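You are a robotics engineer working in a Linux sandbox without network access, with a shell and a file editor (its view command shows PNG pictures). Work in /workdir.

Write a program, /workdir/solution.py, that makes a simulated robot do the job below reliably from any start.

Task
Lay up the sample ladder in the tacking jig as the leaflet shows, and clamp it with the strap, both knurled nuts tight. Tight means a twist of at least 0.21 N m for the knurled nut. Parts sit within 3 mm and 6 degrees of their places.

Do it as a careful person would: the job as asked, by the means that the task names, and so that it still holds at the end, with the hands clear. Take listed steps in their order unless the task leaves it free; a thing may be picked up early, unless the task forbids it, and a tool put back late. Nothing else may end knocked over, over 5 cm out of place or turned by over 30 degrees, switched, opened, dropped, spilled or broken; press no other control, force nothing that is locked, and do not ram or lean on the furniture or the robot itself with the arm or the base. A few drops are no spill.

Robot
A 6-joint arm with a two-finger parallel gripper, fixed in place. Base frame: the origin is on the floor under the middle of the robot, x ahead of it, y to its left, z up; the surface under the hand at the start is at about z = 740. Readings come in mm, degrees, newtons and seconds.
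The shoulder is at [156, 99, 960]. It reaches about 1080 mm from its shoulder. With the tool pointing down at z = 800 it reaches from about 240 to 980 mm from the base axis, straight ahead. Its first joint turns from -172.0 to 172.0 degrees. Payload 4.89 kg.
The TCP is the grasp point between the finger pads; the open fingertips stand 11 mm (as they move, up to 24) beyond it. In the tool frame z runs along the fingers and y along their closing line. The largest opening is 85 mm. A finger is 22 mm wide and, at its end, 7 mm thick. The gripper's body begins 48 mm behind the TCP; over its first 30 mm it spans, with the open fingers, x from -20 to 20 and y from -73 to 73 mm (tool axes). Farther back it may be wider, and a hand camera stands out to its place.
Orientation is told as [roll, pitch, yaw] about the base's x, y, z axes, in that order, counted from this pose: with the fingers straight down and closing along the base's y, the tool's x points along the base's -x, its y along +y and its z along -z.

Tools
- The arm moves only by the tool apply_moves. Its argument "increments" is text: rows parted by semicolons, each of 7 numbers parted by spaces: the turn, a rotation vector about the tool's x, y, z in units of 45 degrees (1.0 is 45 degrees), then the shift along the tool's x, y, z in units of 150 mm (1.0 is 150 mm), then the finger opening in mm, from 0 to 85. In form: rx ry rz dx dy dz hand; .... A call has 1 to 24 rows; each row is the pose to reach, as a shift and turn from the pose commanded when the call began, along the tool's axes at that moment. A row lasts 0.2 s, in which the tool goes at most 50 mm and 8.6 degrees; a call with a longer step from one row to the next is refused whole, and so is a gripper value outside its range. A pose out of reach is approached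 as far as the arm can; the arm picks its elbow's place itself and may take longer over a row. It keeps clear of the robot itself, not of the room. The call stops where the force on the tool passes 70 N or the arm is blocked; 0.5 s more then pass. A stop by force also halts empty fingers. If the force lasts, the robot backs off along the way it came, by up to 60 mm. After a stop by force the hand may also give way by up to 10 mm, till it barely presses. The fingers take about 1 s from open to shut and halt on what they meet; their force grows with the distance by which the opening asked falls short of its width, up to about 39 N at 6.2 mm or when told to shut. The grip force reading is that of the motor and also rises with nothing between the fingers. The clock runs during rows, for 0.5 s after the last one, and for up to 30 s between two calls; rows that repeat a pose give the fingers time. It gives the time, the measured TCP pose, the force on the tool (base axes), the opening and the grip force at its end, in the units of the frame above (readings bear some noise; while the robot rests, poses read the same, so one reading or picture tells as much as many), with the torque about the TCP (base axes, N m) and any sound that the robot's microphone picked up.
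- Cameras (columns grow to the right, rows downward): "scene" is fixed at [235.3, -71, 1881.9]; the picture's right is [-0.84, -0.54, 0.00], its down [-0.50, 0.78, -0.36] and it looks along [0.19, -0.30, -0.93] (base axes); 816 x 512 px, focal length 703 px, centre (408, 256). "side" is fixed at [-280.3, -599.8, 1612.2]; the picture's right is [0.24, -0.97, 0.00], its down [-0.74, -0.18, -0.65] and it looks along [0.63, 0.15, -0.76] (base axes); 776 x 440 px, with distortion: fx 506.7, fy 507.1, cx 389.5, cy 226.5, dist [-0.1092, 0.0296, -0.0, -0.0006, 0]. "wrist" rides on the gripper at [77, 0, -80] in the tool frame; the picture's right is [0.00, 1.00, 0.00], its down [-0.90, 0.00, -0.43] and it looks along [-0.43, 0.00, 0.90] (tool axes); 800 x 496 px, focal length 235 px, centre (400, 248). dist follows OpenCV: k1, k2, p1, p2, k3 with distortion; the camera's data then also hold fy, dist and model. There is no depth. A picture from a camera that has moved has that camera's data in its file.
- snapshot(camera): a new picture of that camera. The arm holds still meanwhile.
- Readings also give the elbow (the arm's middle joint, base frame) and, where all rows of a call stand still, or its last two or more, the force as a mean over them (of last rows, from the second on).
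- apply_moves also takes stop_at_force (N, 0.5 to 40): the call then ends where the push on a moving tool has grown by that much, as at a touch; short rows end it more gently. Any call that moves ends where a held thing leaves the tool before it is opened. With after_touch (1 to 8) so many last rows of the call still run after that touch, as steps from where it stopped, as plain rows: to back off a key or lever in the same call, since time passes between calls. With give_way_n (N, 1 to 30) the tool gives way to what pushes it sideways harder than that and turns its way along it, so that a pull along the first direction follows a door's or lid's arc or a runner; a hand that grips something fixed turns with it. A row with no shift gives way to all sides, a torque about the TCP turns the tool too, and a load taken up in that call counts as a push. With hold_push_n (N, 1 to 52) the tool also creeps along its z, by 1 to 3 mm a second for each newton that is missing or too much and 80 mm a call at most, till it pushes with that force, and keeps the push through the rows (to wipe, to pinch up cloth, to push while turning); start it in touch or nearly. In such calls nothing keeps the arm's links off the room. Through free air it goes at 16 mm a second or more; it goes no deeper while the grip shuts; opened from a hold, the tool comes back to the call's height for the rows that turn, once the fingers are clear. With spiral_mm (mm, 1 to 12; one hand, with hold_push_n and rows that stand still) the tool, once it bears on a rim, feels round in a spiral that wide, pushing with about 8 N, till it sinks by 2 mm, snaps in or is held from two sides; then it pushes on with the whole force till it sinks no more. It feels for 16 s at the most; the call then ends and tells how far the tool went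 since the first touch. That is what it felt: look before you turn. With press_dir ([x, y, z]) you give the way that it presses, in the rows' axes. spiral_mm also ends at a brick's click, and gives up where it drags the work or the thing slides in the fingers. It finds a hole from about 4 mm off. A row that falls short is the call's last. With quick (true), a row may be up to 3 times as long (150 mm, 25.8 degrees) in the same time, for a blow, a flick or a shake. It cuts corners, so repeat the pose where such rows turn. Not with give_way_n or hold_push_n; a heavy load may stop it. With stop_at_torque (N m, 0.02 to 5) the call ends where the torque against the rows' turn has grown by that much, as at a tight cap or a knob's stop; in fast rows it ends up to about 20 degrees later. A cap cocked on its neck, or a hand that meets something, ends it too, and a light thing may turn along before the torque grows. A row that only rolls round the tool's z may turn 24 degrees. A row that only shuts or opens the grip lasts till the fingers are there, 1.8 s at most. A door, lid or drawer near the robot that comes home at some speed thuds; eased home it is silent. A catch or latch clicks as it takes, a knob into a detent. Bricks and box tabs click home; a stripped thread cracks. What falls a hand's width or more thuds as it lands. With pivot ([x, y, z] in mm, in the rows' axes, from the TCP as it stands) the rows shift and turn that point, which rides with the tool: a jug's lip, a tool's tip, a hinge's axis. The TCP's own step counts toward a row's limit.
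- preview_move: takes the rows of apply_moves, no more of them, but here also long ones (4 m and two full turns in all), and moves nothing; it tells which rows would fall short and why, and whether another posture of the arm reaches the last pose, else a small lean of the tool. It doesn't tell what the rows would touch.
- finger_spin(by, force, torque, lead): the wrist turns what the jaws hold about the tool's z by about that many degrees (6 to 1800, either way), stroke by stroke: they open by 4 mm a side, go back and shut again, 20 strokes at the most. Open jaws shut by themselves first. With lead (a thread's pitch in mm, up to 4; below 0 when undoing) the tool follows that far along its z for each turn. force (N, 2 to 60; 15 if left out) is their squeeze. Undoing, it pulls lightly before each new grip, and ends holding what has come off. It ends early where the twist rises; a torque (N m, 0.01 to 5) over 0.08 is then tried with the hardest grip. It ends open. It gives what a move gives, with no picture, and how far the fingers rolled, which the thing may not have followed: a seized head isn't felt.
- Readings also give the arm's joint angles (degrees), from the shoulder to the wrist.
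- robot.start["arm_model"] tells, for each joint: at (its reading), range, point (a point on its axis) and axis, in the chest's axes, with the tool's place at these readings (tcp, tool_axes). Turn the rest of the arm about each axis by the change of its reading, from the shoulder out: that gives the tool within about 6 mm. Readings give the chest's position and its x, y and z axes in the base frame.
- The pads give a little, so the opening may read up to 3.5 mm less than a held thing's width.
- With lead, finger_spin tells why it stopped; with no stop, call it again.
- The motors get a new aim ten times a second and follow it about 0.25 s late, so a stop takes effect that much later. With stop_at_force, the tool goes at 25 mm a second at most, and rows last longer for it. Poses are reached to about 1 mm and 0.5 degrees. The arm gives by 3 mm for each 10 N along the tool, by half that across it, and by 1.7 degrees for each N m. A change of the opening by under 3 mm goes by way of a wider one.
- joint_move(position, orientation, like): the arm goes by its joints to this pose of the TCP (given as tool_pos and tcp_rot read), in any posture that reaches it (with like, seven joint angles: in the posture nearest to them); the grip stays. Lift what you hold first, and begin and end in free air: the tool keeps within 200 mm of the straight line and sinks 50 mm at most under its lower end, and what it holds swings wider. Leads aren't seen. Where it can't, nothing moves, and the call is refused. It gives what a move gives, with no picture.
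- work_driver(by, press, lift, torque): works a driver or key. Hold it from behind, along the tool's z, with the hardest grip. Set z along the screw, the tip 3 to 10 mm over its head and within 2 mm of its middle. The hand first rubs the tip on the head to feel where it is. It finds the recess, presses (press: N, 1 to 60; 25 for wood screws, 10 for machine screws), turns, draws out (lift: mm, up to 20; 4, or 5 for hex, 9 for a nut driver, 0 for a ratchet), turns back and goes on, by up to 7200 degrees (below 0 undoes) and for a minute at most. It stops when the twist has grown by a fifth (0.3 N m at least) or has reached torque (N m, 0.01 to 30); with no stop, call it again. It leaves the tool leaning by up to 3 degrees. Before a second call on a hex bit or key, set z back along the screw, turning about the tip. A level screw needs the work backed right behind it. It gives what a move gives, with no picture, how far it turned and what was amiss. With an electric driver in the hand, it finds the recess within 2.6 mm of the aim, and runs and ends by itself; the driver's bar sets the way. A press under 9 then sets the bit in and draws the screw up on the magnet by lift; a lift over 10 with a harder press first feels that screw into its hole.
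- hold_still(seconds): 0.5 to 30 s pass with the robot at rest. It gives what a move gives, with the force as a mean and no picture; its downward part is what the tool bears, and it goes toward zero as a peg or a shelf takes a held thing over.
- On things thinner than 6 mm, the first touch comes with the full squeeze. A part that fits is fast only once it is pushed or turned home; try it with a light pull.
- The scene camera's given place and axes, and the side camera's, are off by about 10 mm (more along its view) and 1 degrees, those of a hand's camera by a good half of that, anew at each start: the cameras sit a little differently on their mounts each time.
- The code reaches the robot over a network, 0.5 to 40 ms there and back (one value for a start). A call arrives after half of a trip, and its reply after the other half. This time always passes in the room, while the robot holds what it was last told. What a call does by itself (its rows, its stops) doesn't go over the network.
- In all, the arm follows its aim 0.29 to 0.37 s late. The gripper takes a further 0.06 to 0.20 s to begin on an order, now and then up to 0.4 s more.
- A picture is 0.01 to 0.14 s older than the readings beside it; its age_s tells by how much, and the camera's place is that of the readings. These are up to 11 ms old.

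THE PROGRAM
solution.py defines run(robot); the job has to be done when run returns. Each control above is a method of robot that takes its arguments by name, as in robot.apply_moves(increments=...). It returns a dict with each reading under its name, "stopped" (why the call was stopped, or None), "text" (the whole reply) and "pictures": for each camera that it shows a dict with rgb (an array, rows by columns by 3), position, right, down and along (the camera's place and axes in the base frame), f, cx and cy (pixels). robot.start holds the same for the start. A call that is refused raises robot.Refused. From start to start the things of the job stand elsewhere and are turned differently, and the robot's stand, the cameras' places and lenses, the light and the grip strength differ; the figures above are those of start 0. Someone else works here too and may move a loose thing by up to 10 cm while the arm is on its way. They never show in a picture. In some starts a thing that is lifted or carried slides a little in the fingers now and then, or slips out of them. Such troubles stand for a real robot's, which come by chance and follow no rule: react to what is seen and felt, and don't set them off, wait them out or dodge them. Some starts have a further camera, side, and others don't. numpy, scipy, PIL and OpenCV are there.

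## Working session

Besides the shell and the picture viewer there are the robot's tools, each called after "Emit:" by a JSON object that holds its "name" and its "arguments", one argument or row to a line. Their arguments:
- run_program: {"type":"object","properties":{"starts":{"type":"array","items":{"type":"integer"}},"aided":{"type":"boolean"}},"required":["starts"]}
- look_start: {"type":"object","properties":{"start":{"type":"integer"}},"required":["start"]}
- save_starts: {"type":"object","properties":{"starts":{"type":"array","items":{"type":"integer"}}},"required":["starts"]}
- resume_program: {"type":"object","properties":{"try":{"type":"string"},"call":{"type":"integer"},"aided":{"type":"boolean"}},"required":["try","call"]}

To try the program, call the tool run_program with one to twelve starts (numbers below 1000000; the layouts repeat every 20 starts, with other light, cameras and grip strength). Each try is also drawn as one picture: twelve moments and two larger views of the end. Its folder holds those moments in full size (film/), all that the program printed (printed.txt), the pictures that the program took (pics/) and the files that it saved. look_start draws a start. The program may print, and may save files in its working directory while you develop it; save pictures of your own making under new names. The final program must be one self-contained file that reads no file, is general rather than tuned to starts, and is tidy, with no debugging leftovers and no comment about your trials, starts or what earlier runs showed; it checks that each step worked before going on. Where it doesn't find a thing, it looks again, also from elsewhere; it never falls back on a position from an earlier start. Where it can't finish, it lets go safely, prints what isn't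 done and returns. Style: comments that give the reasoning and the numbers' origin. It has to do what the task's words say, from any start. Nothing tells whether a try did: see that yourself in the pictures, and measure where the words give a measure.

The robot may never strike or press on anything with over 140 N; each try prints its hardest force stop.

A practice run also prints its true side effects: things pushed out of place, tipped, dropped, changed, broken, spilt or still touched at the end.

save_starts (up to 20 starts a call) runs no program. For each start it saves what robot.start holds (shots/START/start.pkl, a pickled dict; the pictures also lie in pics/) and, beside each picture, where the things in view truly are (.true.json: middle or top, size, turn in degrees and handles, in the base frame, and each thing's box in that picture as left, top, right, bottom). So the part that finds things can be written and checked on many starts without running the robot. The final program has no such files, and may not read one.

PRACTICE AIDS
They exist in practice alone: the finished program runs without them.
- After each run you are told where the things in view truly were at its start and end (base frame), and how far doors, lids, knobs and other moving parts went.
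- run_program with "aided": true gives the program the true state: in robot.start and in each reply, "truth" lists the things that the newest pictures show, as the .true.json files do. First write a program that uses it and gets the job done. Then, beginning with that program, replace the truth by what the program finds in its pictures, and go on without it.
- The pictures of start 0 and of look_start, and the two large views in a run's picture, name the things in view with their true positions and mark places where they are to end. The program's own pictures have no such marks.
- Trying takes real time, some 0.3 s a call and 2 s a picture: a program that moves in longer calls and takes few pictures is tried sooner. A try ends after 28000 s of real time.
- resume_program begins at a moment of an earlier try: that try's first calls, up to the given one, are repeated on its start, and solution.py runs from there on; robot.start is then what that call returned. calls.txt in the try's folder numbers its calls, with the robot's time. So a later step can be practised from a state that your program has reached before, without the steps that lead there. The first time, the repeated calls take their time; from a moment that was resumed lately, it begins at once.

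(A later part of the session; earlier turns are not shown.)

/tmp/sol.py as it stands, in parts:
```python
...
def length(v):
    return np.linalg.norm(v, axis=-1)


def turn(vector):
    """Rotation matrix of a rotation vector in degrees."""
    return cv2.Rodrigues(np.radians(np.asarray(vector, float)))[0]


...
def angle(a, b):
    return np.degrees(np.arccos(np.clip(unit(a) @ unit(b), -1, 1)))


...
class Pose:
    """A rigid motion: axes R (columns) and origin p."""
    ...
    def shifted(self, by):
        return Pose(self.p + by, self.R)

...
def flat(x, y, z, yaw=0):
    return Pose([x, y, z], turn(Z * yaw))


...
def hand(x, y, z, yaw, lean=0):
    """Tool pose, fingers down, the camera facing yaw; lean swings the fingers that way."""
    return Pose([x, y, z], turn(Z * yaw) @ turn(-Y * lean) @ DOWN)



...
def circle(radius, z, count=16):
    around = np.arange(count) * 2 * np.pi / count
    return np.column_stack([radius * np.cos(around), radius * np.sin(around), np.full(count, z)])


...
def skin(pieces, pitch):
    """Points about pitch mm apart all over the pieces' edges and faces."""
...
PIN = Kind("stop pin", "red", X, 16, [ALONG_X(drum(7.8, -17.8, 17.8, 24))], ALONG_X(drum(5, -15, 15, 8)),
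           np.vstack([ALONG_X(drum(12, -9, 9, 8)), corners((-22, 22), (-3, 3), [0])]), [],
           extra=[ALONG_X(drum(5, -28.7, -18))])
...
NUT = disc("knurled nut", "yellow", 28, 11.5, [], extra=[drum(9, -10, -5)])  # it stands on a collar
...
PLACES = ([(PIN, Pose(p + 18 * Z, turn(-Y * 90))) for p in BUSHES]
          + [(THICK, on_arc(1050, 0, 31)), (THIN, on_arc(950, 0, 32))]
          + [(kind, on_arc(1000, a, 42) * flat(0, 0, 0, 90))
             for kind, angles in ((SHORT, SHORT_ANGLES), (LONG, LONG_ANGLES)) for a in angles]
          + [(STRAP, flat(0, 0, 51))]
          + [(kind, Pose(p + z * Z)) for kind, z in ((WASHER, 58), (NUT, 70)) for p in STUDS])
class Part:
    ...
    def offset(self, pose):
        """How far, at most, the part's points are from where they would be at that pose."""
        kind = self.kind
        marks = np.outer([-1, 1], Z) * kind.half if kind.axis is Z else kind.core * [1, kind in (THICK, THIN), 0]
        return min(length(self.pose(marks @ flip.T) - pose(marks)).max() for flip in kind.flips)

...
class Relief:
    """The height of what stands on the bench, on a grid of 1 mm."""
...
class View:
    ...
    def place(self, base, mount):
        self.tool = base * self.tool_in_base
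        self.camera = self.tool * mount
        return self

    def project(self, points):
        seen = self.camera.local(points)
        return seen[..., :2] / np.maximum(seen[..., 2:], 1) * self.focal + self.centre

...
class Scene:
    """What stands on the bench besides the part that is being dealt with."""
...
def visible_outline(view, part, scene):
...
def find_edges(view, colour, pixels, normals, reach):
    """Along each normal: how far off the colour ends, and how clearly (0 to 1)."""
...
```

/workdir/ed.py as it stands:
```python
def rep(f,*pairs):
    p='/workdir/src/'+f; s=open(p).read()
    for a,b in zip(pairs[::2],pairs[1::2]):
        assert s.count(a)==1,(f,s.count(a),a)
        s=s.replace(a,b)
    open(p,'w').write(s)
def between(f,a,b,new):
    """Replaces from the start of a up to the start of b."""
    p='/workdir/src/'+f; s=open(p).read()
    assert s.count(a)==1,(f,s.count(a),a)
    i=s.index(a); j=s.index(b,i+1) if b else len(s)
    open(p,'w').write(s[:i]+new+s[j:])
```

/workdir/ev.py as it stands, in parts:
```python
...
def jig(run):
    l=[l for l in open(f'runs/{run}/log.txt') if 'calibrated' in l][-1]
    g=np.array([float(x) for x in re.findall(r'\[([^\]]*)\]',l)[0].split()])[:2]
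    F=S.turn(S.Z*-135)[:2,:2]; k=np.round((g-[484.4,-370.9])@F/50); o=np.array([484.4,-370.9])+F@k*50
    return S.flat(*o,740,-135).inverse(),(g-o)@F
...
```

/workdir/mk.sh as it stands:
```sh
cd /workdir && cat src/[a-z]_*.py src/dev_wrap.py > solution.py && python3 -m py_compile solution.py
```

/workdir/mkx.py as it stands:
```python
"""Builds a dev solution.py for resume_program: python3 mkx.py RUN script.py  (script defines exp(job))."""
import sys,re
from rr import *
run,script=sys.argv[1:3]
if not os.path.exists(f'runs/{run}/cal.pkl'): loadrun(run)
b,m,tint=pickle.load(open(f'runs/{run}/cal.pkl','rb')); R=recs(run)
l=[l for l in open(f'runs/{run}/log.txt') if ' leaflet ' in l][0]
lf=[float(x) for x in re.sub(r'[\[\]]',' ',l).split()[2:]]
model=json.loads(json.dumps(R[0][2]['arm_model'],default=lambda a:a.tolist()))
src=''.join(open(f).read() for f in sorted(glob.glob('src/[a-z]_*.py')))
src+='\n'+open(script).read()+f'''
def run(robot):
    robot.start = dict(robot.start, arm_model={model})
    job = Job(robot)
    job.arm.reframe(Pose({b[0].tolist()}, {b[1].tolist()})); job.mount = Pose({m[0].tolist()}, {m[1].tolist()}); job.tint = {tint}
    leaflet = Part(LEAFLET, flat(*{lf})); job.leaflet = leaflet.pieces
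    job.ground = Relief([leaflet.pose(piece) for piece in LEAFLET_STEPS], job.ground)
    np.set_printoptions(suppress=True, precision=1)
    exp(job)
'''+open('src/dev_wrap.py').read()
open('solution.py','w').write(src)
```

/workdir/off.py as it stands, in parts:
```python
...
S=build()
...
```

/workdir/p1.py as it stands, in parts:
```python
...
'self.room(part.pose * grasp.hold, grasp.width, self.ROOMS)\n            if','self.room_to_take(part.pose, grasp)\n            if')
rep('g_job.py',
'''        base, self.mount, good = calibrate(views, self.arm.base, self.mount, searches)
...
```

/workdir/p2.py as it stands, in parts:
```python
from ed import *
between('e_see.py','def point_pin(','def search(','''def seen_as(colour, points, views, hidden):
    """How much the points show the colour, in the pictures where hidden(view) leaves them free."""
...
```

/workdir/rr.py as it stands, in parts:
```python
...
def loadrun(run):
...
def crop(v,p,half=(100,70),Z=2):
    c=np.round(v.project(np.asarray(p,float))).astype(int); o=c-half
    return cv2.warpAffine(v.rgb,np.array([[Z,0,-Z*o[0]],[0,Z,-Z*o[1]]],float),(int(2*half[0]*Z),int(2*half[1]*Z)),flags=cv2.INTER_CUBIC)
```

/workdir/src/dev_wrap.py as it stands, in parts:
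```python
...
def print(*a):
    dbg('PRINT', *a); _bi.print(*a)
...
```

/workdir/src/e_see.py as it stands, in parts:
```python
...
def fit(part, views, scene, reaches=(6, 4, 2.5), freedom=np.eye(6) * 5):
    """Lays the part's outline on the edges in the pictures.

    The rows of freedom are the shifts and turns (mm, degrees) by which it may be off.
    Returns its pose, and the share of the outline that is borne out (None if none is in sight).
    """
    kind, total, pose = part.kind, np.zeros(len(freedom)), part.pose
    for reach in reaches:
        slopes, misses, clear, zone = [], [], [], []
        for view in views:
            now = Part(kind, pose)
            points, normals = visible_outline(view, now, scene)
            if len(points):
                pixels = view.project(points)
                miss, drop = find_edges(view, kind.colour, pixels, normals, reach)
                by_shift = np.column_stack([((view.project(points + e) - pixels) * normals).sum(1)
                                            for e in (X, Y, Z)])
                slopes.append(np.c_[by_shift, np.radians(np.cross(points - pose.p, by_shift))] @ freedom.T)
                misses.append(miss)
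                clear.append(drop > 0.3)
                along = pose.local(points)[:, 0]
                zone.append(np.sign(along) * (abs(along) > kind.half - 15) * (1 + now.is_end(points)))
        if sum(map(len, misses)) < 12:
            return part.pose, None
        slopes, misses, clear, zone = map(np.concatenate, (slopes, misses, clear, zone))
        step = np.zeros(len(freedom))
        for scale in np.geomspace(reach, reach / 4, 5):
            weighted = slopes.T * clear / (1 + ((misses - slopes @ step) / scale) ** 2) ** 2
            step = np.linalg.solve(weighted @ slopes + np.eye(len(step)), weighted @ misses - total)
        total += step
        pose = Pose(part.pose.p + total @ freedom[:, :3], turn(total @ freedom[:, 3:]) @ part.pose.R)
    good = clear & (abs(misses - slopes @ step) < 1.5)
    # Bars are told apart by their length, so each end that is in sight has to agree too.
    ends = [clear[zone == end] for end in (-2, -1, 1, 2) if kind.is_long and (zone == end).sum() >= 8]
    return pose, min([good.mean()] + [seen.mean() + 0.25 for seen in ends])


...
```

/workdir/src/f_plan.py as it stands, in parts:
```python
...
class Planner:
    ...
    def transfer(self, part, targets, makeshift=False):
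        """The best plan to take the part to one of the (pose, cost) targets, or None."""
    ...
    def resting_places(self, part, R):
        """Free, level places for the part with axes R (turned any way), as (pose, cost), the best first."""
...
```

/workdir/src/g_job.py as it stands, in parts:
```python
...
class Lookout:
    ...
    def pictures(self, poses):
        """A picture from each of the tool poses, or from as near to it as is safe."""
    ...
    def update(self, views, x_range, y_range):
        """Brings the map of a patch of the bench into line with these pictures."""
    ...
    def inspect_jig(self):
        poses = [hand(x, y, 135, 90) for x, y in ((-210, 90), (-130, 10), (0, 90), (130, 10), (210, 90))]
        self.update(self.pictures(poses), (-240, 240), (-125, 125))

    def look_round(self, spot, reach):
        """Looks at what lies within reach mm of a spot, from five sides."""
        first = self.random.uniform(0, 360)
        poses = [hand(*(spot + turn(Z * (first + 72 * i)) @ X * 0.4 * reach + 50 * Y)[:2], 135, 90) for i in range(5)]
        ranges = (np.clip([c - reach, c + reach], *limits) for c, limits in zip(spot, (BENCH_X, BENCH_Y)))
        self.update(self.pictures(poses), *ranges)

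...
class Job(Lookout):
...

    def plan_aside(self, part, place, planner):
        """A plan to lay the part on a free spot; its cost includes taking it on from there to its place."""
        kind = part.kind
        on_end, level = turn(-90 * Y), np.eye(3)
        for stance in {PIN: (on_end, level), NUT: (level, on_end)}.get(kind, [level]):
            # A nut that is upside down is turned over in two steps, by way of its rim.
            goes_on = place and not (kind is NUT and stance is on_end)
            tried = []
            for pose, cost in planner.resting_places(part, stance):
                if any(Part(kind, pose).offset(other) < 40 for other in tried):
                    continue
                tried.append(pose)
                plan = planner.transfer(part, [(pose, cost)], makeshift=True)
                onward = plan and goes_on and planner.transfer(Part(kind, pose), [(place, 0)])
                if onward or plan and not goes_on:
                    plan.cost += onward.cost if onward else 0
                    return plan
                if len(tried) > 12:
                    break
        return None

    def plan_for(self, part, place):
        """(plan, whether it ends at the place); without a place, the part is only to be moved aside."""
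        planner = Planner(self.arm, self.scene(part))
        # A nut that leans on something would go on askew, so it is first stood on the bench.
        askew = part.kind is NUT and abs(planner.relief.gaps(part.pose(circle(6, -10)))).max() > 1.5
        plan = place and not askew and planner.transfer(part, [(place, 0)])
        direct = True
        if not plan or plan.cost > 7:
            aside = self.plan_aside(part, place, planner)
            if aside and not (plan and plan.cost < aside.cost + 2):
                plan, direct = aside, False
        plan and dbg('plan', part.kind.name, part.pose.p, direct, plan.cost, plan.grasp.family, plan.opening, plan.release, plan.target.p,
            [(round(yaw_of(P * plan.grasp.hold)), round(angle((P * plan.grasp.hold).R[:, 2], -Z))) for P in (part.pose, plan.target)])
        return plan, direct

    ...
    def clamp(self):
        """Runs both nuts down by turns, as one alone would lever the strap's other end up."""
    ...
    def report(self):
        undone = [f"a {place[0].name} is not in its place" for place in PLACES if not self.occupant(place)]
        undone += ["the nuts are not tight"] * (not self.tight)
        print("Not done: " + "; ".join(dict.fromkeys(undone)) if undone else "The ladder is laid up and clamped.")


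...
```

```bash
cd /workdir && python3 ev.py 017_start7 017_start9 017_start12; tail -22 runs/017_start9/log.txt | cut -c1-150; echo; grep -n -A400 "Setback with a knurled" runs/017_start10/log.txt | grep -v "check" | head -30 | cut -c1-160; grep -B6 "Setback with a knurled" runs/017_start10/log.txt | cut -c1-200
```

```text
017_start7 cal [ 0.2 -0.4] along 4:-1.0 5:0.4 6:-0.0 7:0.4 8:-0.1 9:1.3 10:-1.0 11:-0.1 12:0.7 13:0.0 14:0.4 | max across 1.2 z 0.0 all 1.5 703 real 663.86 cpu 62.52 MB 354
017_start9 cal [0.4 0.2] along 4:0.7 5:-0.8 6:0.9 7:-0.8 8:0.8 9:0.9 10:1.4 11:1.0 12:-0.7 13:-0.3 14:0.7 | max across 1.5 z 1.0 all 1.6 704 real 670.06 cpu 55.89 MB 373
017_start12 cal [-0.1  0.3] along 4:-0.4 5:1.1 6:-0.0 7:0.4 8:-0.1 9:-0.8 10:0.3 11:-0.1 12:-0.7 13:-0.8 14:0.4 | max across 0.7 z 1.0 all 1.3 639 real 597.94 cpu 48.9 MB 381
684 nut -195.0 -0.12 1.0
687 spun {'by': 180, 'lead': 1.25, 'torque': 0.33, 'force': 30} 8.0 the twist at the wrist rose to the torque asked for [-195.    -0.4   90.1] 44.1
691 twist stopped in row 2: the torque grew by the amount asked; the commanded pose is now the measured one 29.1
704   check knurled nut [-195.     0.    71.4] [-195.    -0.1   71.3] 0.76
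704   check knurled nut [195.   0.  70.] [194.9   0.1  69.9] 0.86
704   check stop pin [-179.6  -53.    40.6] [-179.5  -53.    40.6] 0.37
704 gone stop pin [-179.6  -53.    40.6] [-179.5  -53.    40.6] 0.37
704   check stop pin [-197.1   45.4   40.3] [-197.1   45.5   40.3] 0.8
704   check stop pin [197.2  45.6  40.3] [197.2  45.6  40.4] 0.88
704   check stop pin [178.9 -52.8  40.1] [178.9 -52.9  40.1] 0.39
704 gone stop pin [178.9 -52.8  40.1] [178.9 -52.9  40.1] 0.39
704   cand stop pin 0.59 [-179.6  -53.    40.6] [-179.1  -53.8   41.8] 0.68
704   cand stop pin 0.56 [178.9 -52.8  40.1] [178.1 -53.8  48.2] 0.83
704   cand stop pin 0.59 [-183.   -51.1   37.7] [-178.9  -53.7   42. ] 0.72
704   cand stop pin 0.56 [-182.5  -48.8   46.4] [-178.9  -53.7   42. ] 0.7
704   cand stop pin 0.54 [-181.   -48.1   45.5] [-178.7  -53.8   46.8] 0.79
704   cand stop pin 0.51 [185.2 -53.3  29.7] [178.2 -53.5  43.3] 0.65
704   cand stop pin 0.5 [181.  -52.6  38. ] [178.4 -53.8  46.7] 0.81
704   cand stop pin 0.49 [180.6 -50.5  45.7] [178.2 -53.8  47.8] 0.81
704 found stop pin [array([178.1, -53.8,  48.2]), array([-178.7,  -53.8,   46.8])] missing 0
704 PRINT Not done: a stop pin is not in its place
704 real 670.06 cpu 55.89 MB 373

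339:583 PRINT Setback with a knurled nut: stopped in row 20: the held thing left the tool; the commanded pose is now the measured one
342-595   cand knurled nut 0.93 [268.4 229.   16.2] [268.9 230.2  14.6] 0.93
343-595 found knurled nut [array([268.9, 230.2,  14.6])] missing 0
344-595 ==== place 18 knurled nut attempt 2 t 971.3
345-595 plan knurled nut [268.9 230.2  14.6] False 1.48 ((90, 0, 180, 0), 0, 8) 46 40 [264. 240.  14.] [(137, 6), (135, 0)]
346-599 confirm knurled nut [268.9 230.2  14.6] [269.1 230.5  14.6] [-0.  -0.   3.8] 0.83
347-599 plan knurled nut [269.1 230.5  14.6] False 1.52 ((90, 0, 180, 0), 0, 8) 46 40 [264. 240.  14.] [(141, 6), (135, 0)]
348-601 last look [-0.8 -0.6  0. ] 1.0
349-604 gripped 29.6 [ 1.6 -0.5 -0.2] [-0.1  0.1 -0. ]
350-608 over [ 0.6  0.3 21.6] [-0. -0. -0.]
351-609 lowered [ 0.4 -0.3  1.1] [-0.4, -1.0, 0.6] [-0.03, 0.01, 0.01] 29.6
352-616 confirm knurled nut [264.4 239.7  15.1] [263.4 240.6  14.5] [-4.4 -4.4 -0.4] 0.86
353-616 ==== place 18 knurled nut attempt 3 t 1001.5
354-616 plan knurled nut [263.4 240.6  14.5] False 1.36 ((90, 0, 180, 0), 0, 8) 46 40 [264. 240.  14.] [(135, 6), (135, 0)]
355-620 confirm knurled nut [263.4 240.6  14.5] [263.6 240.3  14.7] [-1.9 -1.9  1.1] 0.9
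356-620 plan knurled nut [263.6 240.3  14.7] False 2.45 ((90, 0, 180, 0), 0, 4.5) 46 40 [264. 240.  14.] [(136, 9), (135, 0)]
357-622 last look [-0.4 -0.1  0. ] 0.9
358-625 gripped 29.6 [0.2 0.9 0.3] [ 0.1  0.  -0.3]
359-629 over [ 0.3 -0.2 21.9] [-0.1  0.   0.1]
360-630 lowered [-0.8  0.3  1.2] [0.8, 0.4, -0.1] [0.03, 0.0, 0.03] 29.6
361-637 confirm knurled nut [263.2 240.3  15.2] [265.7 245.8  14.6] [-4.3 -4.7  2.1] 0.87
362-637 ==== place 18 knurled nut attempt 4 t 1030.7
363-637 plan knurled nut [265.7 245.8  14.6] False 1.44 ((90, 0, 180, 0), 0, 8) 46 40 [264. 240.  14.] [(137, 6), (135, 0)]
364-641 confirm knurled nut [265.7 245.8  14.6] [265.9 245.8  14.7] [-1.3 -1.3 -1.6] 0.89
365-641 plan knurled nut [265.9 245.8  14.7] False 4.04 ((90, 0, 180, 0), -6.5, 4.5) 46 40 [264. 240.  14.] [(136, 8), (135, 0)]
366-643 last look [-0.7  0.1  0. ] 0.96
367-646 gripped 28.7 [ 0.3  0.3 -0.5] [ 0.1 -0.1 -0.1]
368-650 over [ 0.3 -0.7 22.8] [-0.3  0.1 -0.1]
369-651 lowered [-0.4  0.8  1.4] [0.3, -0.1, 1.2] [-0.03, 0.03, 0.0] 28.7
370-658 confirm knurled nut [263.6 240.8  15.4] [261.7 242.9  14.5] [-4.7 -4.5 -1.2] 0.84
572 ==== place 18 knurled nut attempt 1 t 939.8
572 plan knurled nut [512.5  11.   10. ] True 0.6 ((0, 0, 0, 0), 0, 8) 46 40 [195.   0.  70.] [(90, 0), (90, 0)]
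576 confirm knurled nut [512.5  11.   10. ] [512.5  11.2  10. ] [0. 0. 0.] 0.99
576 plan knurled nut [512.5  11.2  10. ] True 0.6 ((0, 0, 0, 0), 0, 8) 46 40 [195.   0.  70.] [(90, 0), (90, 0)]
578 last look [-0.2 -0.1  0. ] 0.98
581 gripped 29.3 [ 1.7 -0.2  1.3] [ 0.1 -0.2 -0.2]
583 PRINT Setback with a knurled nut: stopped in row 20: the held thing left the tool; the commanded pose is now the measured one
```

View /workdir/runs/017_start10/film.png

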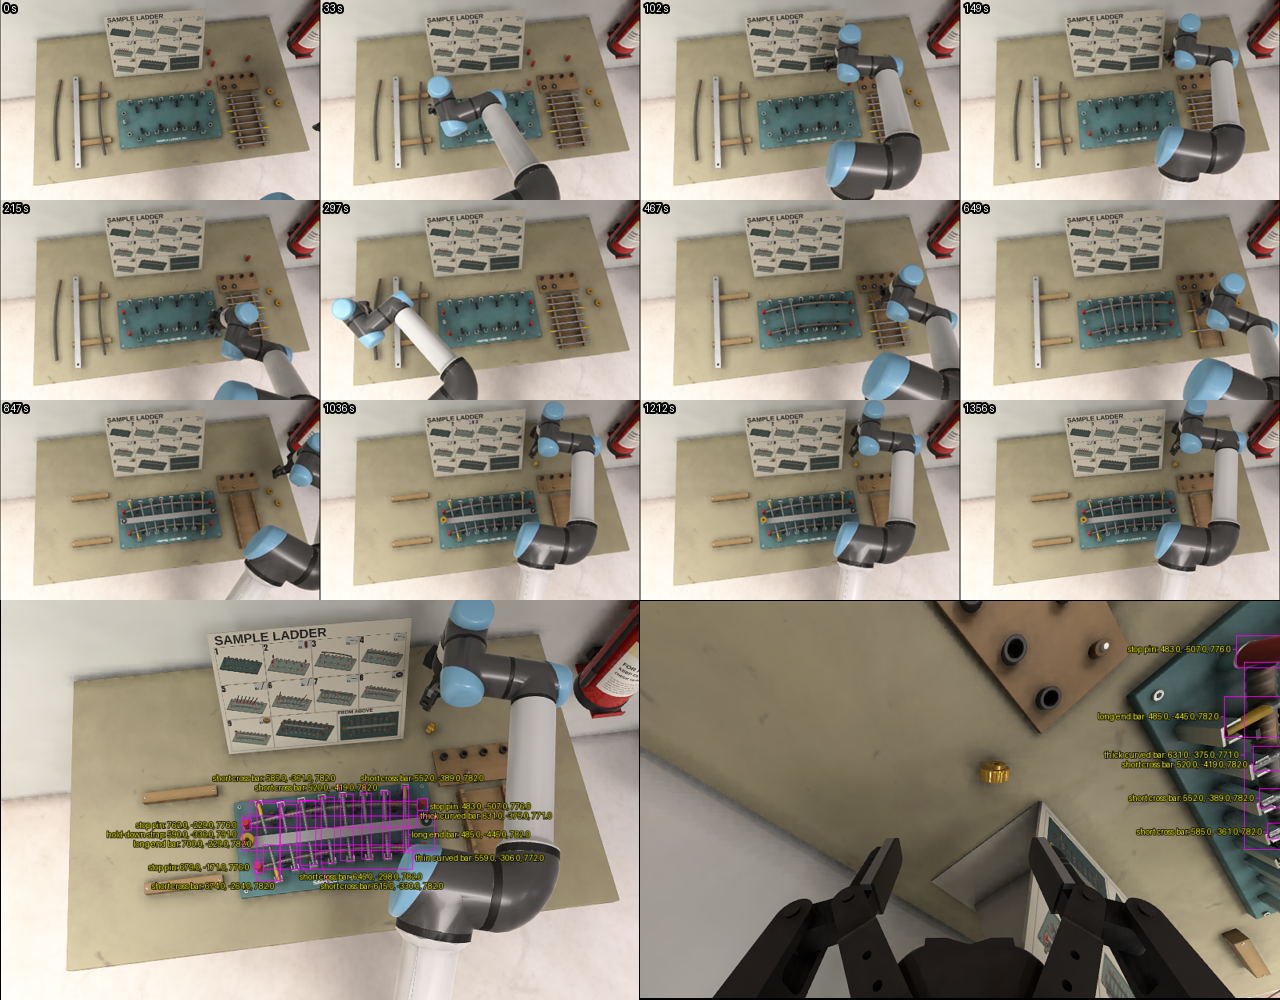

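```bash
cd /workdir && cat > t31.py <<'E'
from rr import *
V,R,arm=loadrun('017_start9')
ns=sorted(V)[-5:]
rows=[]
for p in ([-179.6,-53,40.6],[178.9,-52.8,40.1]):
    part=S.Part(S.PIN,S.Pose(p,S.turn(-S.Y*90)))
    others=[S.Part(k,P) for k,P in S.PLACES if S.length(P.p-p)>10]
    sc=S.Scene(S.Relief(S.WOOD+S.FITTINGS+[S.PLATE]),[],others)
    row=[]
    for n in ns:
        v=V[n]; c=crop(v,p,(32,32),5); o=np.round(v.project(np.array(p))).astype(int)-(32,32)
        pts,nr=S.visible_outline(v,part,sc)
        if len(pts):
            px=v.project(pts); m,d=S.find_edges(v,'red',px,nr,2.5)
            for q,mm,dd in zip(px,m,d): cv2.circle(c,tuple(np.int32((q-o)*5)),2,(0,255,0) if dd>.3 and abs(mm)<1.5 else (0,0,255) if dd>.3 else (255,255,0),-1)
        row.append(c)
    rows.append(np.hstack(row))
cv2.imwrite('/tmp/a.png',np.vstack(rows)[...,::-1]); print(V[ns[0]].bench_tint)
E
python3 t31.py; grep "stop pin" runs/017_start9/log.txt | grep -E "confirm|check" | cut -c1-120; sed -n 1,60p t17.py
```

```text
(0.06783080846071243, 0.23959121853113174)
60 confirm stop pin [ 183.4 -146.6   28. ] [ 183.4 -146.6   27.2] [0. 0. 0.] 0.89
81 confirm stop pin [-179.3  -53.1   41.5] [-179.6  -53.    40.6] [0. 0. 0.] 0.83
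85 confirm stop pin [450.  234.1  28. ] [450.  234.3  27.1] [0. 0. 0.] 0.97
105 confirm stop pin [-197.1   45.3   41.5] [-197.1   45.4   40.3] [0. 0. 0.] 0.88
109 confirm stop pin [511.4  35.3  29.1] [511.2  35.6  27.3] [0. 0. 0.] 0.88
129 confirm stop pin [179.3 -53.1  41.5] [178.9 -52.8  40.1] [0. 0. 0.] 0.81
133 confirm stop pin [521.3 153.6  28.9] [521.5 153.9  27.3] [0. 0. 0.] 0.95
152 confirm stop pin [197.1  45.3  41.5] [197.2  45.6  40.3] [0. 0. 0.] 0.93
482   check stop pin [-179.6  -53.    40.6] [-179.5  -53.1   40.6] 0.62
482   check stop pin [-197.1   45.4   40.3] [-197.2   45.6   40.3] 0.92
482   check stop pin [197.2  45.6  40.3] [197.1  45.7  40.4] 0.97
482   check stop pin [178.9 -52.8  40.1] [178.9 -53.   40.1] 0.59
704   check stop pin [-179.6  -53.    40.6] [-179.5  -53.    40.6] 0.37
704   check stop pin [-197.1   45.4   40.3] [-197.1   45.5   40.3] 0.8
704   check stop pin [197.2  45.6  40.3] [197.2  45.6  40.4] 0.88
704   check stop pin [178.9 -52.8  40.1] [178.9 -52.9  40.1] 0.39
from off import *
import time
S.dbg=lambda *a:print(*[round(float(x),2) if isinstance(x,(float,np.floating)) else x for x in a])
def mkjob(r):
    views,T,parts,lf,arm=load2(r)
    j=S.Job(arm.robot); j.arm=arm; j.leaflet=lf.pieces; j.ground=S.Relief([lf.pose(p) for p in S.LEAFLET_STEPS],j.ground)
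    j.parts=[S.Part(p.kind,S.squared(p.kind,p.pose)) for p in parts]; return j
if __name__=='__main__':
  for r in sys.argv[1:] or RUNS:
    j=mkjob(r); print('==',r); out=[]; S.dbg=lambda *a:out.append(a)
    for kind,pose in S.PLACES:
        c=[p for p in j.loose() if p.kind is kind]
        if not c: continue
        p=min(c,key=lambda p:S.length(p.pose.p-pose.p)); t=time.time()
        q,g=j.next_part((kind,pose)); ob=[] if g else [q]
        if ob: print('  obstacle',kind.name,[o.kind.name for o in ob])
        try:
            plan,d=j.plan_for(p,pose)
            if plan.cost>2.5 or not d or len(sys.argv)>1: print('  ',*[round(float(x),2) if isinstance(x,(float,np.floating)) else x for x in out[-1][1:]],round(time.time()-t,1))
        except S.Setback as e: print('  ',e,p.pose.p,round(time.time()-t,1))
        p.pose=pose
```

View /tmp/a.png

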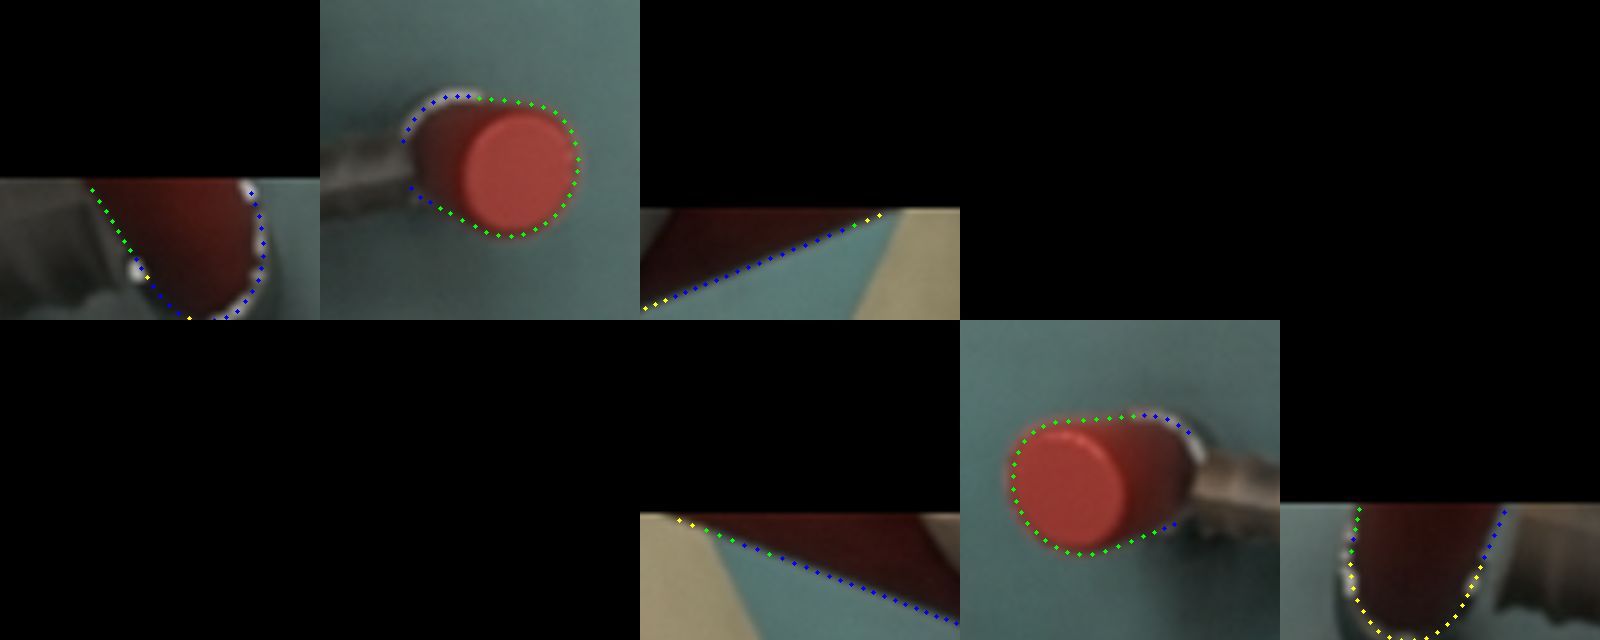

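```bash
cd /workdir && python3 - <<'E'
from ed import *
rep('e_see.py','slopes, misses, clear, zone = [], [], [], []','slopes, misses, clear, zone, zoom = [], [], [], [], []',
'''                misses.append(miss)
''','''                zoom.append(length(by_shift))
                misses.append(miss)
''',
'slopes, misses, clear, zone = map(np.concatenate, (slopes, misses, clear, zone))','slopes, misses, clear, zone, zoom = map(np.concatenate, (slopes, misses, clear, zone, zoom))',
'good = clear & (abs(misses - slopes @ step) < 1.5)','good = clear & (abs(misses - slopes @ step) < np.maximum(1.5, 0.7 * zoom))  # 1.5 pixels or 0.7 mm')
rep('g_job.py','''        poses = [hand(x, y, 135, 90) for x, y in ((-210, 90), (-130, 10), (0, 90), (130, 10), (210, 90))]
        self.update(self.pictures(poses), (-240, 240), (-125, 125))''','''        spots = (-230, -20), (-210, 90), (-120, 0), (0, 90), (120, 0), (210, 90), (230, -20)
        self.update(self.pictures([hand(x, y, 135, 90) for x, y in spots]), (-240, 240), (-125, 125))''')
between('g_job.py','    def plan_aside','    def plan_for','''    def plan_aside(self, part, place, planner):
        """A plan to lay the part on a free spot; its cost includes taking it on from there to its place."""
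        kind = part.kind
        on_end, level = turn(-90 * Y), np.eye(3)
        for stance in {PIN: (on_end, level), NUT: (level, on_end)}.get(kind, [level]):
            tried = []
            for pose, cost in planner.resting_places(part, stance):
                if any(Part(kind, pose).offset(other) < 40 and angle(pose.R @ kind.axis, other.R @ kind.axis) < 80
                       for other in tried):
                    continue
                tried.append(pose)
                # A nut that can't be stood up at once is first set on its rim, turned so that it can.
                goal = flat(*pose.p[:2], -NUT.skin[:, 2].min()) if kind is NUT and stance is on_end else place
                plan = planner.transfer(part, [(pose, cost)], makeshift=True)
                onward = plan and place and planner.transfer(Part(kind, pose), [(goal, 0)], goal is not place)
                if onward or plan and not place:
                    plan.cost += onward.cost if onward else 0
                    return plan
                if len(tried) > 20:
                    break
        return None

''')
E
sh mk.sh; cat > t32.py <<'E'
from rr import *
import time,re
S.dbg=lambda *a:print('   ',*[round(float(x),2) if isinstance(x,(float,np.floating)) else x for x in a])
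def mk(run):
    V,R,arm=loadrun(run)
    l=[l for l in open(f'runs/{run}/log.txt') if ' leaflet ' in l][0]
    lf=S.Part(S.LEAFLET,S.flat(*[float(x) for x in re.sub(r'[\[\]]',' ',l).split()[2:]]))
    j=S.Job(arm.robot); j.arm=arm; j.leaflet=lf.pieces; j.ground=S.Relief([lf.pose(p) for p in S.LEAFLET_STEPS],j.ground)
    return j,V,R
if __name__=='__main__':
  j,V,R=mk('017_start10')
  for yaw in (-45,45,135,225,None):
    j.parts=[S.Part(k,P) for k,P in S.PLACES[:-1]]
    nut=S.Part(S.NUT,S.Pose([268.9,230.2,14],S.turn(S.Z*yaw)@S.turn(S.Y*90)) if yaw else S.Pose([268.9,230.2,5.75],S.turn(S.Y*180))); j.parts.append(nut); print(yaw)
    for i in range(4):
        t=time.time(); plan,d=j.plan_for(nut,S.PLACES[-1][1]); print('      ',round(time.time()-t,1), plan and plan.target.R[:,2])
        if d or not plan: break
        nut.pose=plan.target
E
python3 t32.py
```

```text
-45
    plan knurled nut [268.9 230.2  14. ] False 14.11 ((35, 0, 180, 0), 0, 3) 40 40 [264. 240.  10.] [(-45, 55), (90, 35)]
       0.6 [0. 0. 1.]
    plan knurled nut [264. 240.  10.] True 0.6 ((0, 0, 0, 0), 0, 8) 46 40 [195.   0.  70.] [(90, 0), (90, 0)]
       0.1 [0. 0. 1.]
45
    plan knurled nut [268.9 230.2  14. ] False 14.61 ((90, 0, 0, 0), 0, 8) 46 40 [264. 240.  14.] [(-135, 0), (135, 0)]
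       2.1 [ 0.7 -0.7  0. ]
    plan knurled nut [264. 240.  14.] False 13.6 ((35, 0, 180, 0), 0, 3) 46 40 [264. 240.  10.] [(-45, 55), (90, 35)]
       0.4 [0. 0. 1.]
    plan knurled nut [264. 240.  10.] True 0.6 ((0, 0, 0, 0), 0, 8) 46 40 [195.   0.  70.] [(90, 0), (90, 0)]
       0.1 [0. 0. 1.]
135
    plan knurled nut [268.9 230.2  14. ] False 19.56 ((90, 0, 180, 0), 0, 8) 46 40 [264. 240.  14.] [(135, 0), (-135, 0)]
       2.1 [-0.7 -0.7  0. ]
    plan knurled nut [264. 240.  14.] False 18.55 ((55, 0, 0, 0), -8.5, 2.5) 36 40 [264. 240.  10.] [(45, 35), (-15, 55)]
       0.4 [0. 0. 1.]
    plan knurled nut [264. 240.  10.] True 0.6 ((0, 0, 0, 0), 0, 8) 46 40 [195.   0.  70.] [(90, 0), (90, 0)]
       0.1 [0. 0. 1.]
225
    plan knurled nut [268.9 230.2  14. ] False 17.71 ((90, 0, 0, 0), 0, 8) 46 40 [264. 240.  14.] [(45, 0), (45, 0)]
       2.3 [-0.7 -0.7  0. ]
    plan knurled nut [264. 240.  14.] False 18.55 ((55, 0, 0, 0), -8.5, 2.5) 36 40 [264. 240.  10.] [(45, 35), (-15, 55)]
       0.4 [0. 0. 1.]
    plan knurled nut [264. 240.  10.] True 0.6 ((0, 0, 0, 0), 0, 8) 46 40 [195.   0.  70.] [(90, 0), (90, 0)]
       0.1 [0. 0. 1.]
None
    plan knurled nut [268.9 230.2   5.8] False 29.14 ((125, 0, 180, 0), -8.5, 2.5) 46 40 [216. 180.  14.] [(-15, 55), (0, 35)]
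       2.0 [ 1. -0.  0.]
    plan knurled nut [216. 180.  14.] False 13.52 ((35, 0, 180, 0), 0, 3) 46 40 [204. 180.  10.] [(0, 55), (150, 35)]
       0.5 [0. 0. 1.]
    plan knurled nut [204. 180.  10.] True 0.6 ((0, 0, 180, 0), 0, 8) 46 40 [195.   0.  70.] [(90, 0), (90, 0)]
       0.1 [0. 0. 1.]
```

```bash
cd /workdir && python3 - <<'E'
from ed import *
rep('g_job.py','''            tried = []
            for pose, cost in planner.resting''','''            tried, plans = [], []
            for pose, cost in planner.resting''',
'''                    return plan
                if len(tried) > 20:
                    break
''','''                    plans.append(plan)
                if len(tried) > 20 or len(plans) > 3:
                    break
            if plans:
                return min(plans, key=lambda plan: plan.cost)
''')
E
sh mk.sh; python3 t32.py; cat > x10.py <<'E'
def exp(job):
    job.parts=[Part(k,P) for k,P in PLACES[:-1]]
    job.parts[-1].pose=job.parts[-1].pose.shifted(4*Z)
    job.look_round(np.array([268.,230,14]),180)
    job.clamp(); job.inspect_jig(); job.report()
E
python3 mkx.py 017_start10 x10.py
```

```text
-45
    plan knurled nut [268.9 230.2  14. ] False 14.11 ((35, 0, 180, 0), 0, 3) 40 40 [264. 240.  10.] [(-45, 55), (90, 35)]
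       1.2 [0. 0. 1.]
    plan knurled nut [264. 240.  10.] True 0.6 ((0, 0, 0, 0), 0, 8) 46 40 [195.   0.  70.] [(90, 0), (90, 0)]
       0.1 [0. 0. 1.]
45
    plan knurled nut [268.9 230.2  14. ] False 14.61 ((90, 0, 0, 0), 0, 8) 46 40 [264. 240.  14.] [(-135, 0), (135, 0)]
       3.4 [ 0.7 -0.7  0. ]
    plan knurled nut [264. 240.  14.] False 13.6 ((35, 0, 180, 0), 0, 3) 46 40 [264. 240.  10.] [(-45, 55), (90, 35)]
       1.0 [0. 0. 1.]
    plan knurled nut [264. 240.  10.] True 0.6 ((0, 0, 0, 0), 0, 8) 46 40 [195.   0.  70.] [(90, 0), (90, 0)]
       0.1 [0. 0. 1.]
135
    plan knurled nut [268.9 230.2  14. ] False 18.39 ((90, 0, 180, 0), 0, 8) 46 40 [312. 240.  14.] [(135, 0), (-135, 0)]
       3.4 [-0.7 -0.7  0. ]
    plan knurled nut [312. 240.  14.] False 17.05 ((55, 0, 0, 0), -8.5, 2.5) 46 40 [312. 240.  10.] [(45, 35), (-15, 55)]
       0.9 [0. 0. 1.]
    plan knurled nut [312. 240.  10.] True 0.6 ((0, 0, 0, 0), 0, 8) 46 40 [195.   0.  70.] [(90, 0), (90, 0)]
       0.1 [0. 0. 1.]
225
    plan knurled nut [268.9 230.2  14. ] False 13.76 ((90, 0, 0, 0), 0, 8) 46 40 [264. 240.  14.] [(45, 0), (135, 0)]
       3.8 [ 0.7 -0.7  0. ]
    plan knurled nut [264. 240.  14.] False 13.6 ((35, 0, 180, 0), 0, 3) 46 40 [264. 240.  10.] [(-45, 55), (90, 35)]
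       1.1 [0. 0. 1.]
    plan knurled nut [264. 240.  10.] True 0.6 ((0, 0, 0, 0), 0, 8) 46 40 [195.   0.  70.] [(90, 0), (90, 0)]
       0.1 [0. 0. 1.]
None
    plan knurled nut [268.9 230.2   5.8] False 29.14 ((125, 0, 180, 0), -8.5, 2.5) 46 40 [216. 180.  14.] [(-15, 55), (0, 35)]
       2.2 [ 1. -0.  0.]
    plan knurled nut [216. 180.  14.] False 13.52 ((35, 0, 180, 0), 0, 3) 46 40 [204. 180.  10.] [(0, 55), (150, 35)]
       0.9 [0. 0. 1.]
    plan knurled nut [204. 180.  10.] True 0.6 ((0, 0, 180, 0), 0, 8) 46 40 [195.   0.  70.] [(90, 0), (90, 0)]
       0.1 [0. 0. 1.]
```

Emit:
{"name": "resume_program", "arguments": {
  "try": "017_start10",
  "call": 594,
  "aided": true
}}

```text
start 10: the program ran to its end; ended at 1542 s after 170 calls; force stops 0; side effects: none; picture: runs/018_start10/film.png
truly, at the start (base frame, mm): thick curved bar middle [987.0, -29.0, 747.0], turned -48.0 degrees; thin curved bar middle [829.0, -154.0, 764.0], turned -45.0 degrees; long end bar middle [278.0, -514.0, 764.0], turned -135.0 degrees; short cross bar middle [232.0, -472.0, 764.0], turned -135.0 degrees; short cross bar middle [252.0, -496.0, 764.0], turned -135.0 degrees; short cross bar middle [300.0, -536.0, 764.0], turned -135.0 degrees; short cross bar middle [320.0, -560.0, 764.0], turned -135.0 degrees; short cross bar middle [362.0, -606.0, 764.0], turned -135.0 degrees; short cross bar middle [388.0, -624.0, 764.0], turned -135.0 degrees; long end bar middle [342.0, -582.0, 764.0], turned -135.0 degrees; stop pin middle [542.0, -585.0, 763.0], turned -156.0 degrees; stop pin middle [469.0, -807.0, 763.0], turned 67.0 degrees; stop pin middle [585.0, -679.0, 763.0], turned 101.0 degrees; stop pin middle [637.0, -718.0, 763.0],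 turned -70.0 degrees; hold-down strap middle [904.0, -78.0, 763.0], turned -45.0 degrees; clamp washer middle [476.0, -614.0, 759.0], turned -135.0 degrees
truly, at the end (base frame, mm): thick curved bar middle [631.0, -375.0, 771.0], turned -135.0 degrees; thin curved bar middle [559.0, -306.0, 772.0], turned -135.0 degrees; long end bar middle [485.0, -445.0, 782.0], turned -54.0 degrees; short cross bar middle [520.0, -419.0, 782.0], turned -51.0 degrees; short cross bar middle [552.0, -389.0, 782.0], turned -49.0 degrees; short cross bar middle [585.0, -361.0, 782.0], turned 134.0 degrees; short cross bar middle [645.0, -298.0, 782.0], turned -41.0 degrees; short cross bar middle [615.0, -330.0, 782.0], turned -44.0 degrees; short cross bar middle [674.0, -264.0, 782.0], turned -39.0 degrees; long end bar middle [700.0, -229.0, 782.0], turned -36.0 degrees; stop pin middle [679.0, -171.0, 776.0], turned -156.0 degrees; stop pin middle [483.0, -507.0, 776.0], turned 76.0 degrees; stop pin middle [762.0, -229.0, 776.0], turned 101.0 degrees; stop pin middle [426.0, -425.0, 776.0], turned -69.0 degrees; hold-down strap middle [590.0, -336.0, 790.0], turned -135.0 degrees; clamp washer middle [729.0, -198.0, 797.0], turned -135.0 degrees
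The ladder is laid up and clamped.
```

```bash
cd /workdir && sh mk.sh; grep -v -E "check|cand" runs/018_start10/log.txt | cut -c1-170 | head -44; grep -E "check" runs/018_start10/log.txt | tail -16 | cut -c1-110
```

```text
10 found knurled nut [array([269.2, 230.1,  14.7])] missing 0
10 ==== place 18 knurled nut attempt 1 t 979.7
10 plan knurled nut [269.2 230.1  14.7] False 19.22 ((90, 0, 180, 0), 0, 8) 46 40 [312. 240.  14.] [(140, 9), (-135, 0)]
14 confirm knurled nut [269.2 230.1  14.7] [269.1 230.5  14.6] [1.2 1.5 0.6] 0.88
14 plan knurled nut [269.1 230.5  14.6] False 19.02 ((90, 0, 180, 0), 0, 8) 46 40 [312. 240.  14.] [(141, 7), (-135, 0)]
16 last look [-0.4 -0.3  0. ] 0.94
19 gripped 29.8 [-0.4  0.3 -0.4] [ 0.   0.2 -0.1]
23 over [-0.5 -0.4 22. ] [ 0.2 -0.  -0.2]
24 lowered [-0.1  0.9  1.2] [0.1, -0.1, 1.1] [-0.01, 0.02, 0.04] 29.8
31 confirm knurled nut [311.9 240.9  15.2] [310.3 238.7  14. ] [-0.2  0.  -1.4] 0.84
31 ==== place 18 knurled nut attempt 2 t 1018.1
31 plan knurled nut [310.3 238.7  14. ] False 17.07 ((55, 0, 0, 0), -8.5, 2.5) 46 40 [312. 240.  10.] [(43, 35), (-15, 55)]
36 confirm knurled nut [310.3 238.7  14. ] [311.5 239.3  14.6] [-4.9  4.9  3.4] 0.9
36 plan knurled nut [311.5 239.3  14.6] False 13.27 ((55, 0, 0, 0), -6.5, 4.5) 46 40 [312. 240.  10.] [(47, 28), (-15, 55)]
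38 last look [-0.2 -0.7 -0. ] 0.98
41 gripped 30.2 [0.6 0.5 0.1] [0.1 0.  0.2]
46 over [-0.1  0.3 23. ] [-0.1 -0.1 -0. ]
47 lowered [ 0.3  0.3 -0.1] [0.1, 0.4, 1.1] [0.01, -0.03, -0.03] 30.2
54 confirm knurled nut [312.3 240.3   9.9] [313.6 240.   10. ] [   0.2   -0.1 -165. ] 0.98
54 ==== place 18 knurled nut attempt 3 t 1056.5
54 plan knurled nut [313.6 240.   10. ] True 0.6 ((0, 0, 0, 0), 0, 8) 46 40 [195.   0.  70.] [(90, 0), (90, 0)]
58 confirm knurled nut [313.6 240.   10. ] [313.3 239.9  10. ] [0. 0. 0.] 1.0
58 plan knurled nut [313.3 239.9  10. ] True 0.6 ((0, 0, 0, 0), 0, 8) 46 40 [195.   0.  70.] [(90, 0), (90, 0)]
60 last look [-0.1  0.1  0. ] 1.0
63 gripped 29.1 [ 0.9  0.1 -0.2] [-0.1  0.  -0.3]
68   in hand 0 [-0.   0.1  0.1] [-0. -0. -0.] 1.0
68   in hand 4 [-0.   0.1  0.1] [-0. -0.  0.] 1.0
68   in hand 8 [-0.   0.1  0.1] [-0. -0. -0.] 1.0
68   in hand 12 [-0.  0. 12.] [0. 0. 0.] 0.0
68   in hand 16 [-0.   0.1 16. ] [0. 0. 0.] 0.0
69 over [ 0.  -0.3 29. ] [ 0.  -0.2 -0.1]
70 lowered [0.1 0.4 7. ] [-2.1, -2.1, -0.1] [-0.01, 0.02, 0.02] 29.1
71 spiral [0.1 0.3 6.7] stopped in row 3: it sank and bears again, or is held from two sides; the commanded pose is now the measured one
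72 spun {'by': 720, 'lead': 1.25, 'torque': 0.33} 720.0 None [195.5   0.4  91. ] 44.3
79 confirm knurled nut [195.    0.   75.1] [195.2   0.4  75. ] [0. 0. 0.] 0.98
81 nut 195.0 5.17 1.0
84 spun {'by': 1258, 'lead': 1.25, 'torque': 0.33, 'force': 30} 1070.0 None [194.9   0.4  91.1] 44.3
88 nut -195.0 5.11 0.98
91 spun {'by': 1242, 'lead': 1.25, 'torque': 0.33, 'force': 30} 1030.0 None [-194.8    0.3   90.2] 44.3
94 nut 195.0 2.18 1.0
97 spun {'by': 397, 'lead': 1.25, 'torque': 0.33, 'force': 30} 397.0 None [195.2   0.1  90. ] 45.0
100 nut -195.0 1.58 0.98
103 spun {'by': 225, 'lead': 1.25, 'torque': 0.33, 'force': 30} 225.0 None [-194.7    0.2   89.9] 45.1
107 twist None 30.1
170   check knurled nut [195.    0.   70.6] [195.1   0.   70.4] 0.85
170   check knurled nut [-195.    0.   70.] [-194.9   -0.    69.9] 0.74
170   check stop pin [-179.3  -53.1   41.5] [-179.1  -53.2   41.4] 0.68
170   check stop pin [-197.1   45.3   41.5] [-197.    45.4   41.4] 0.88
170   check stop pin [179.3 -53.1  41.5] [179.3 -53.2  41.4] 0.87
170   check stop pin [197.1  45.3  41.5] [197.1  45.4  41.5] 0.99
```

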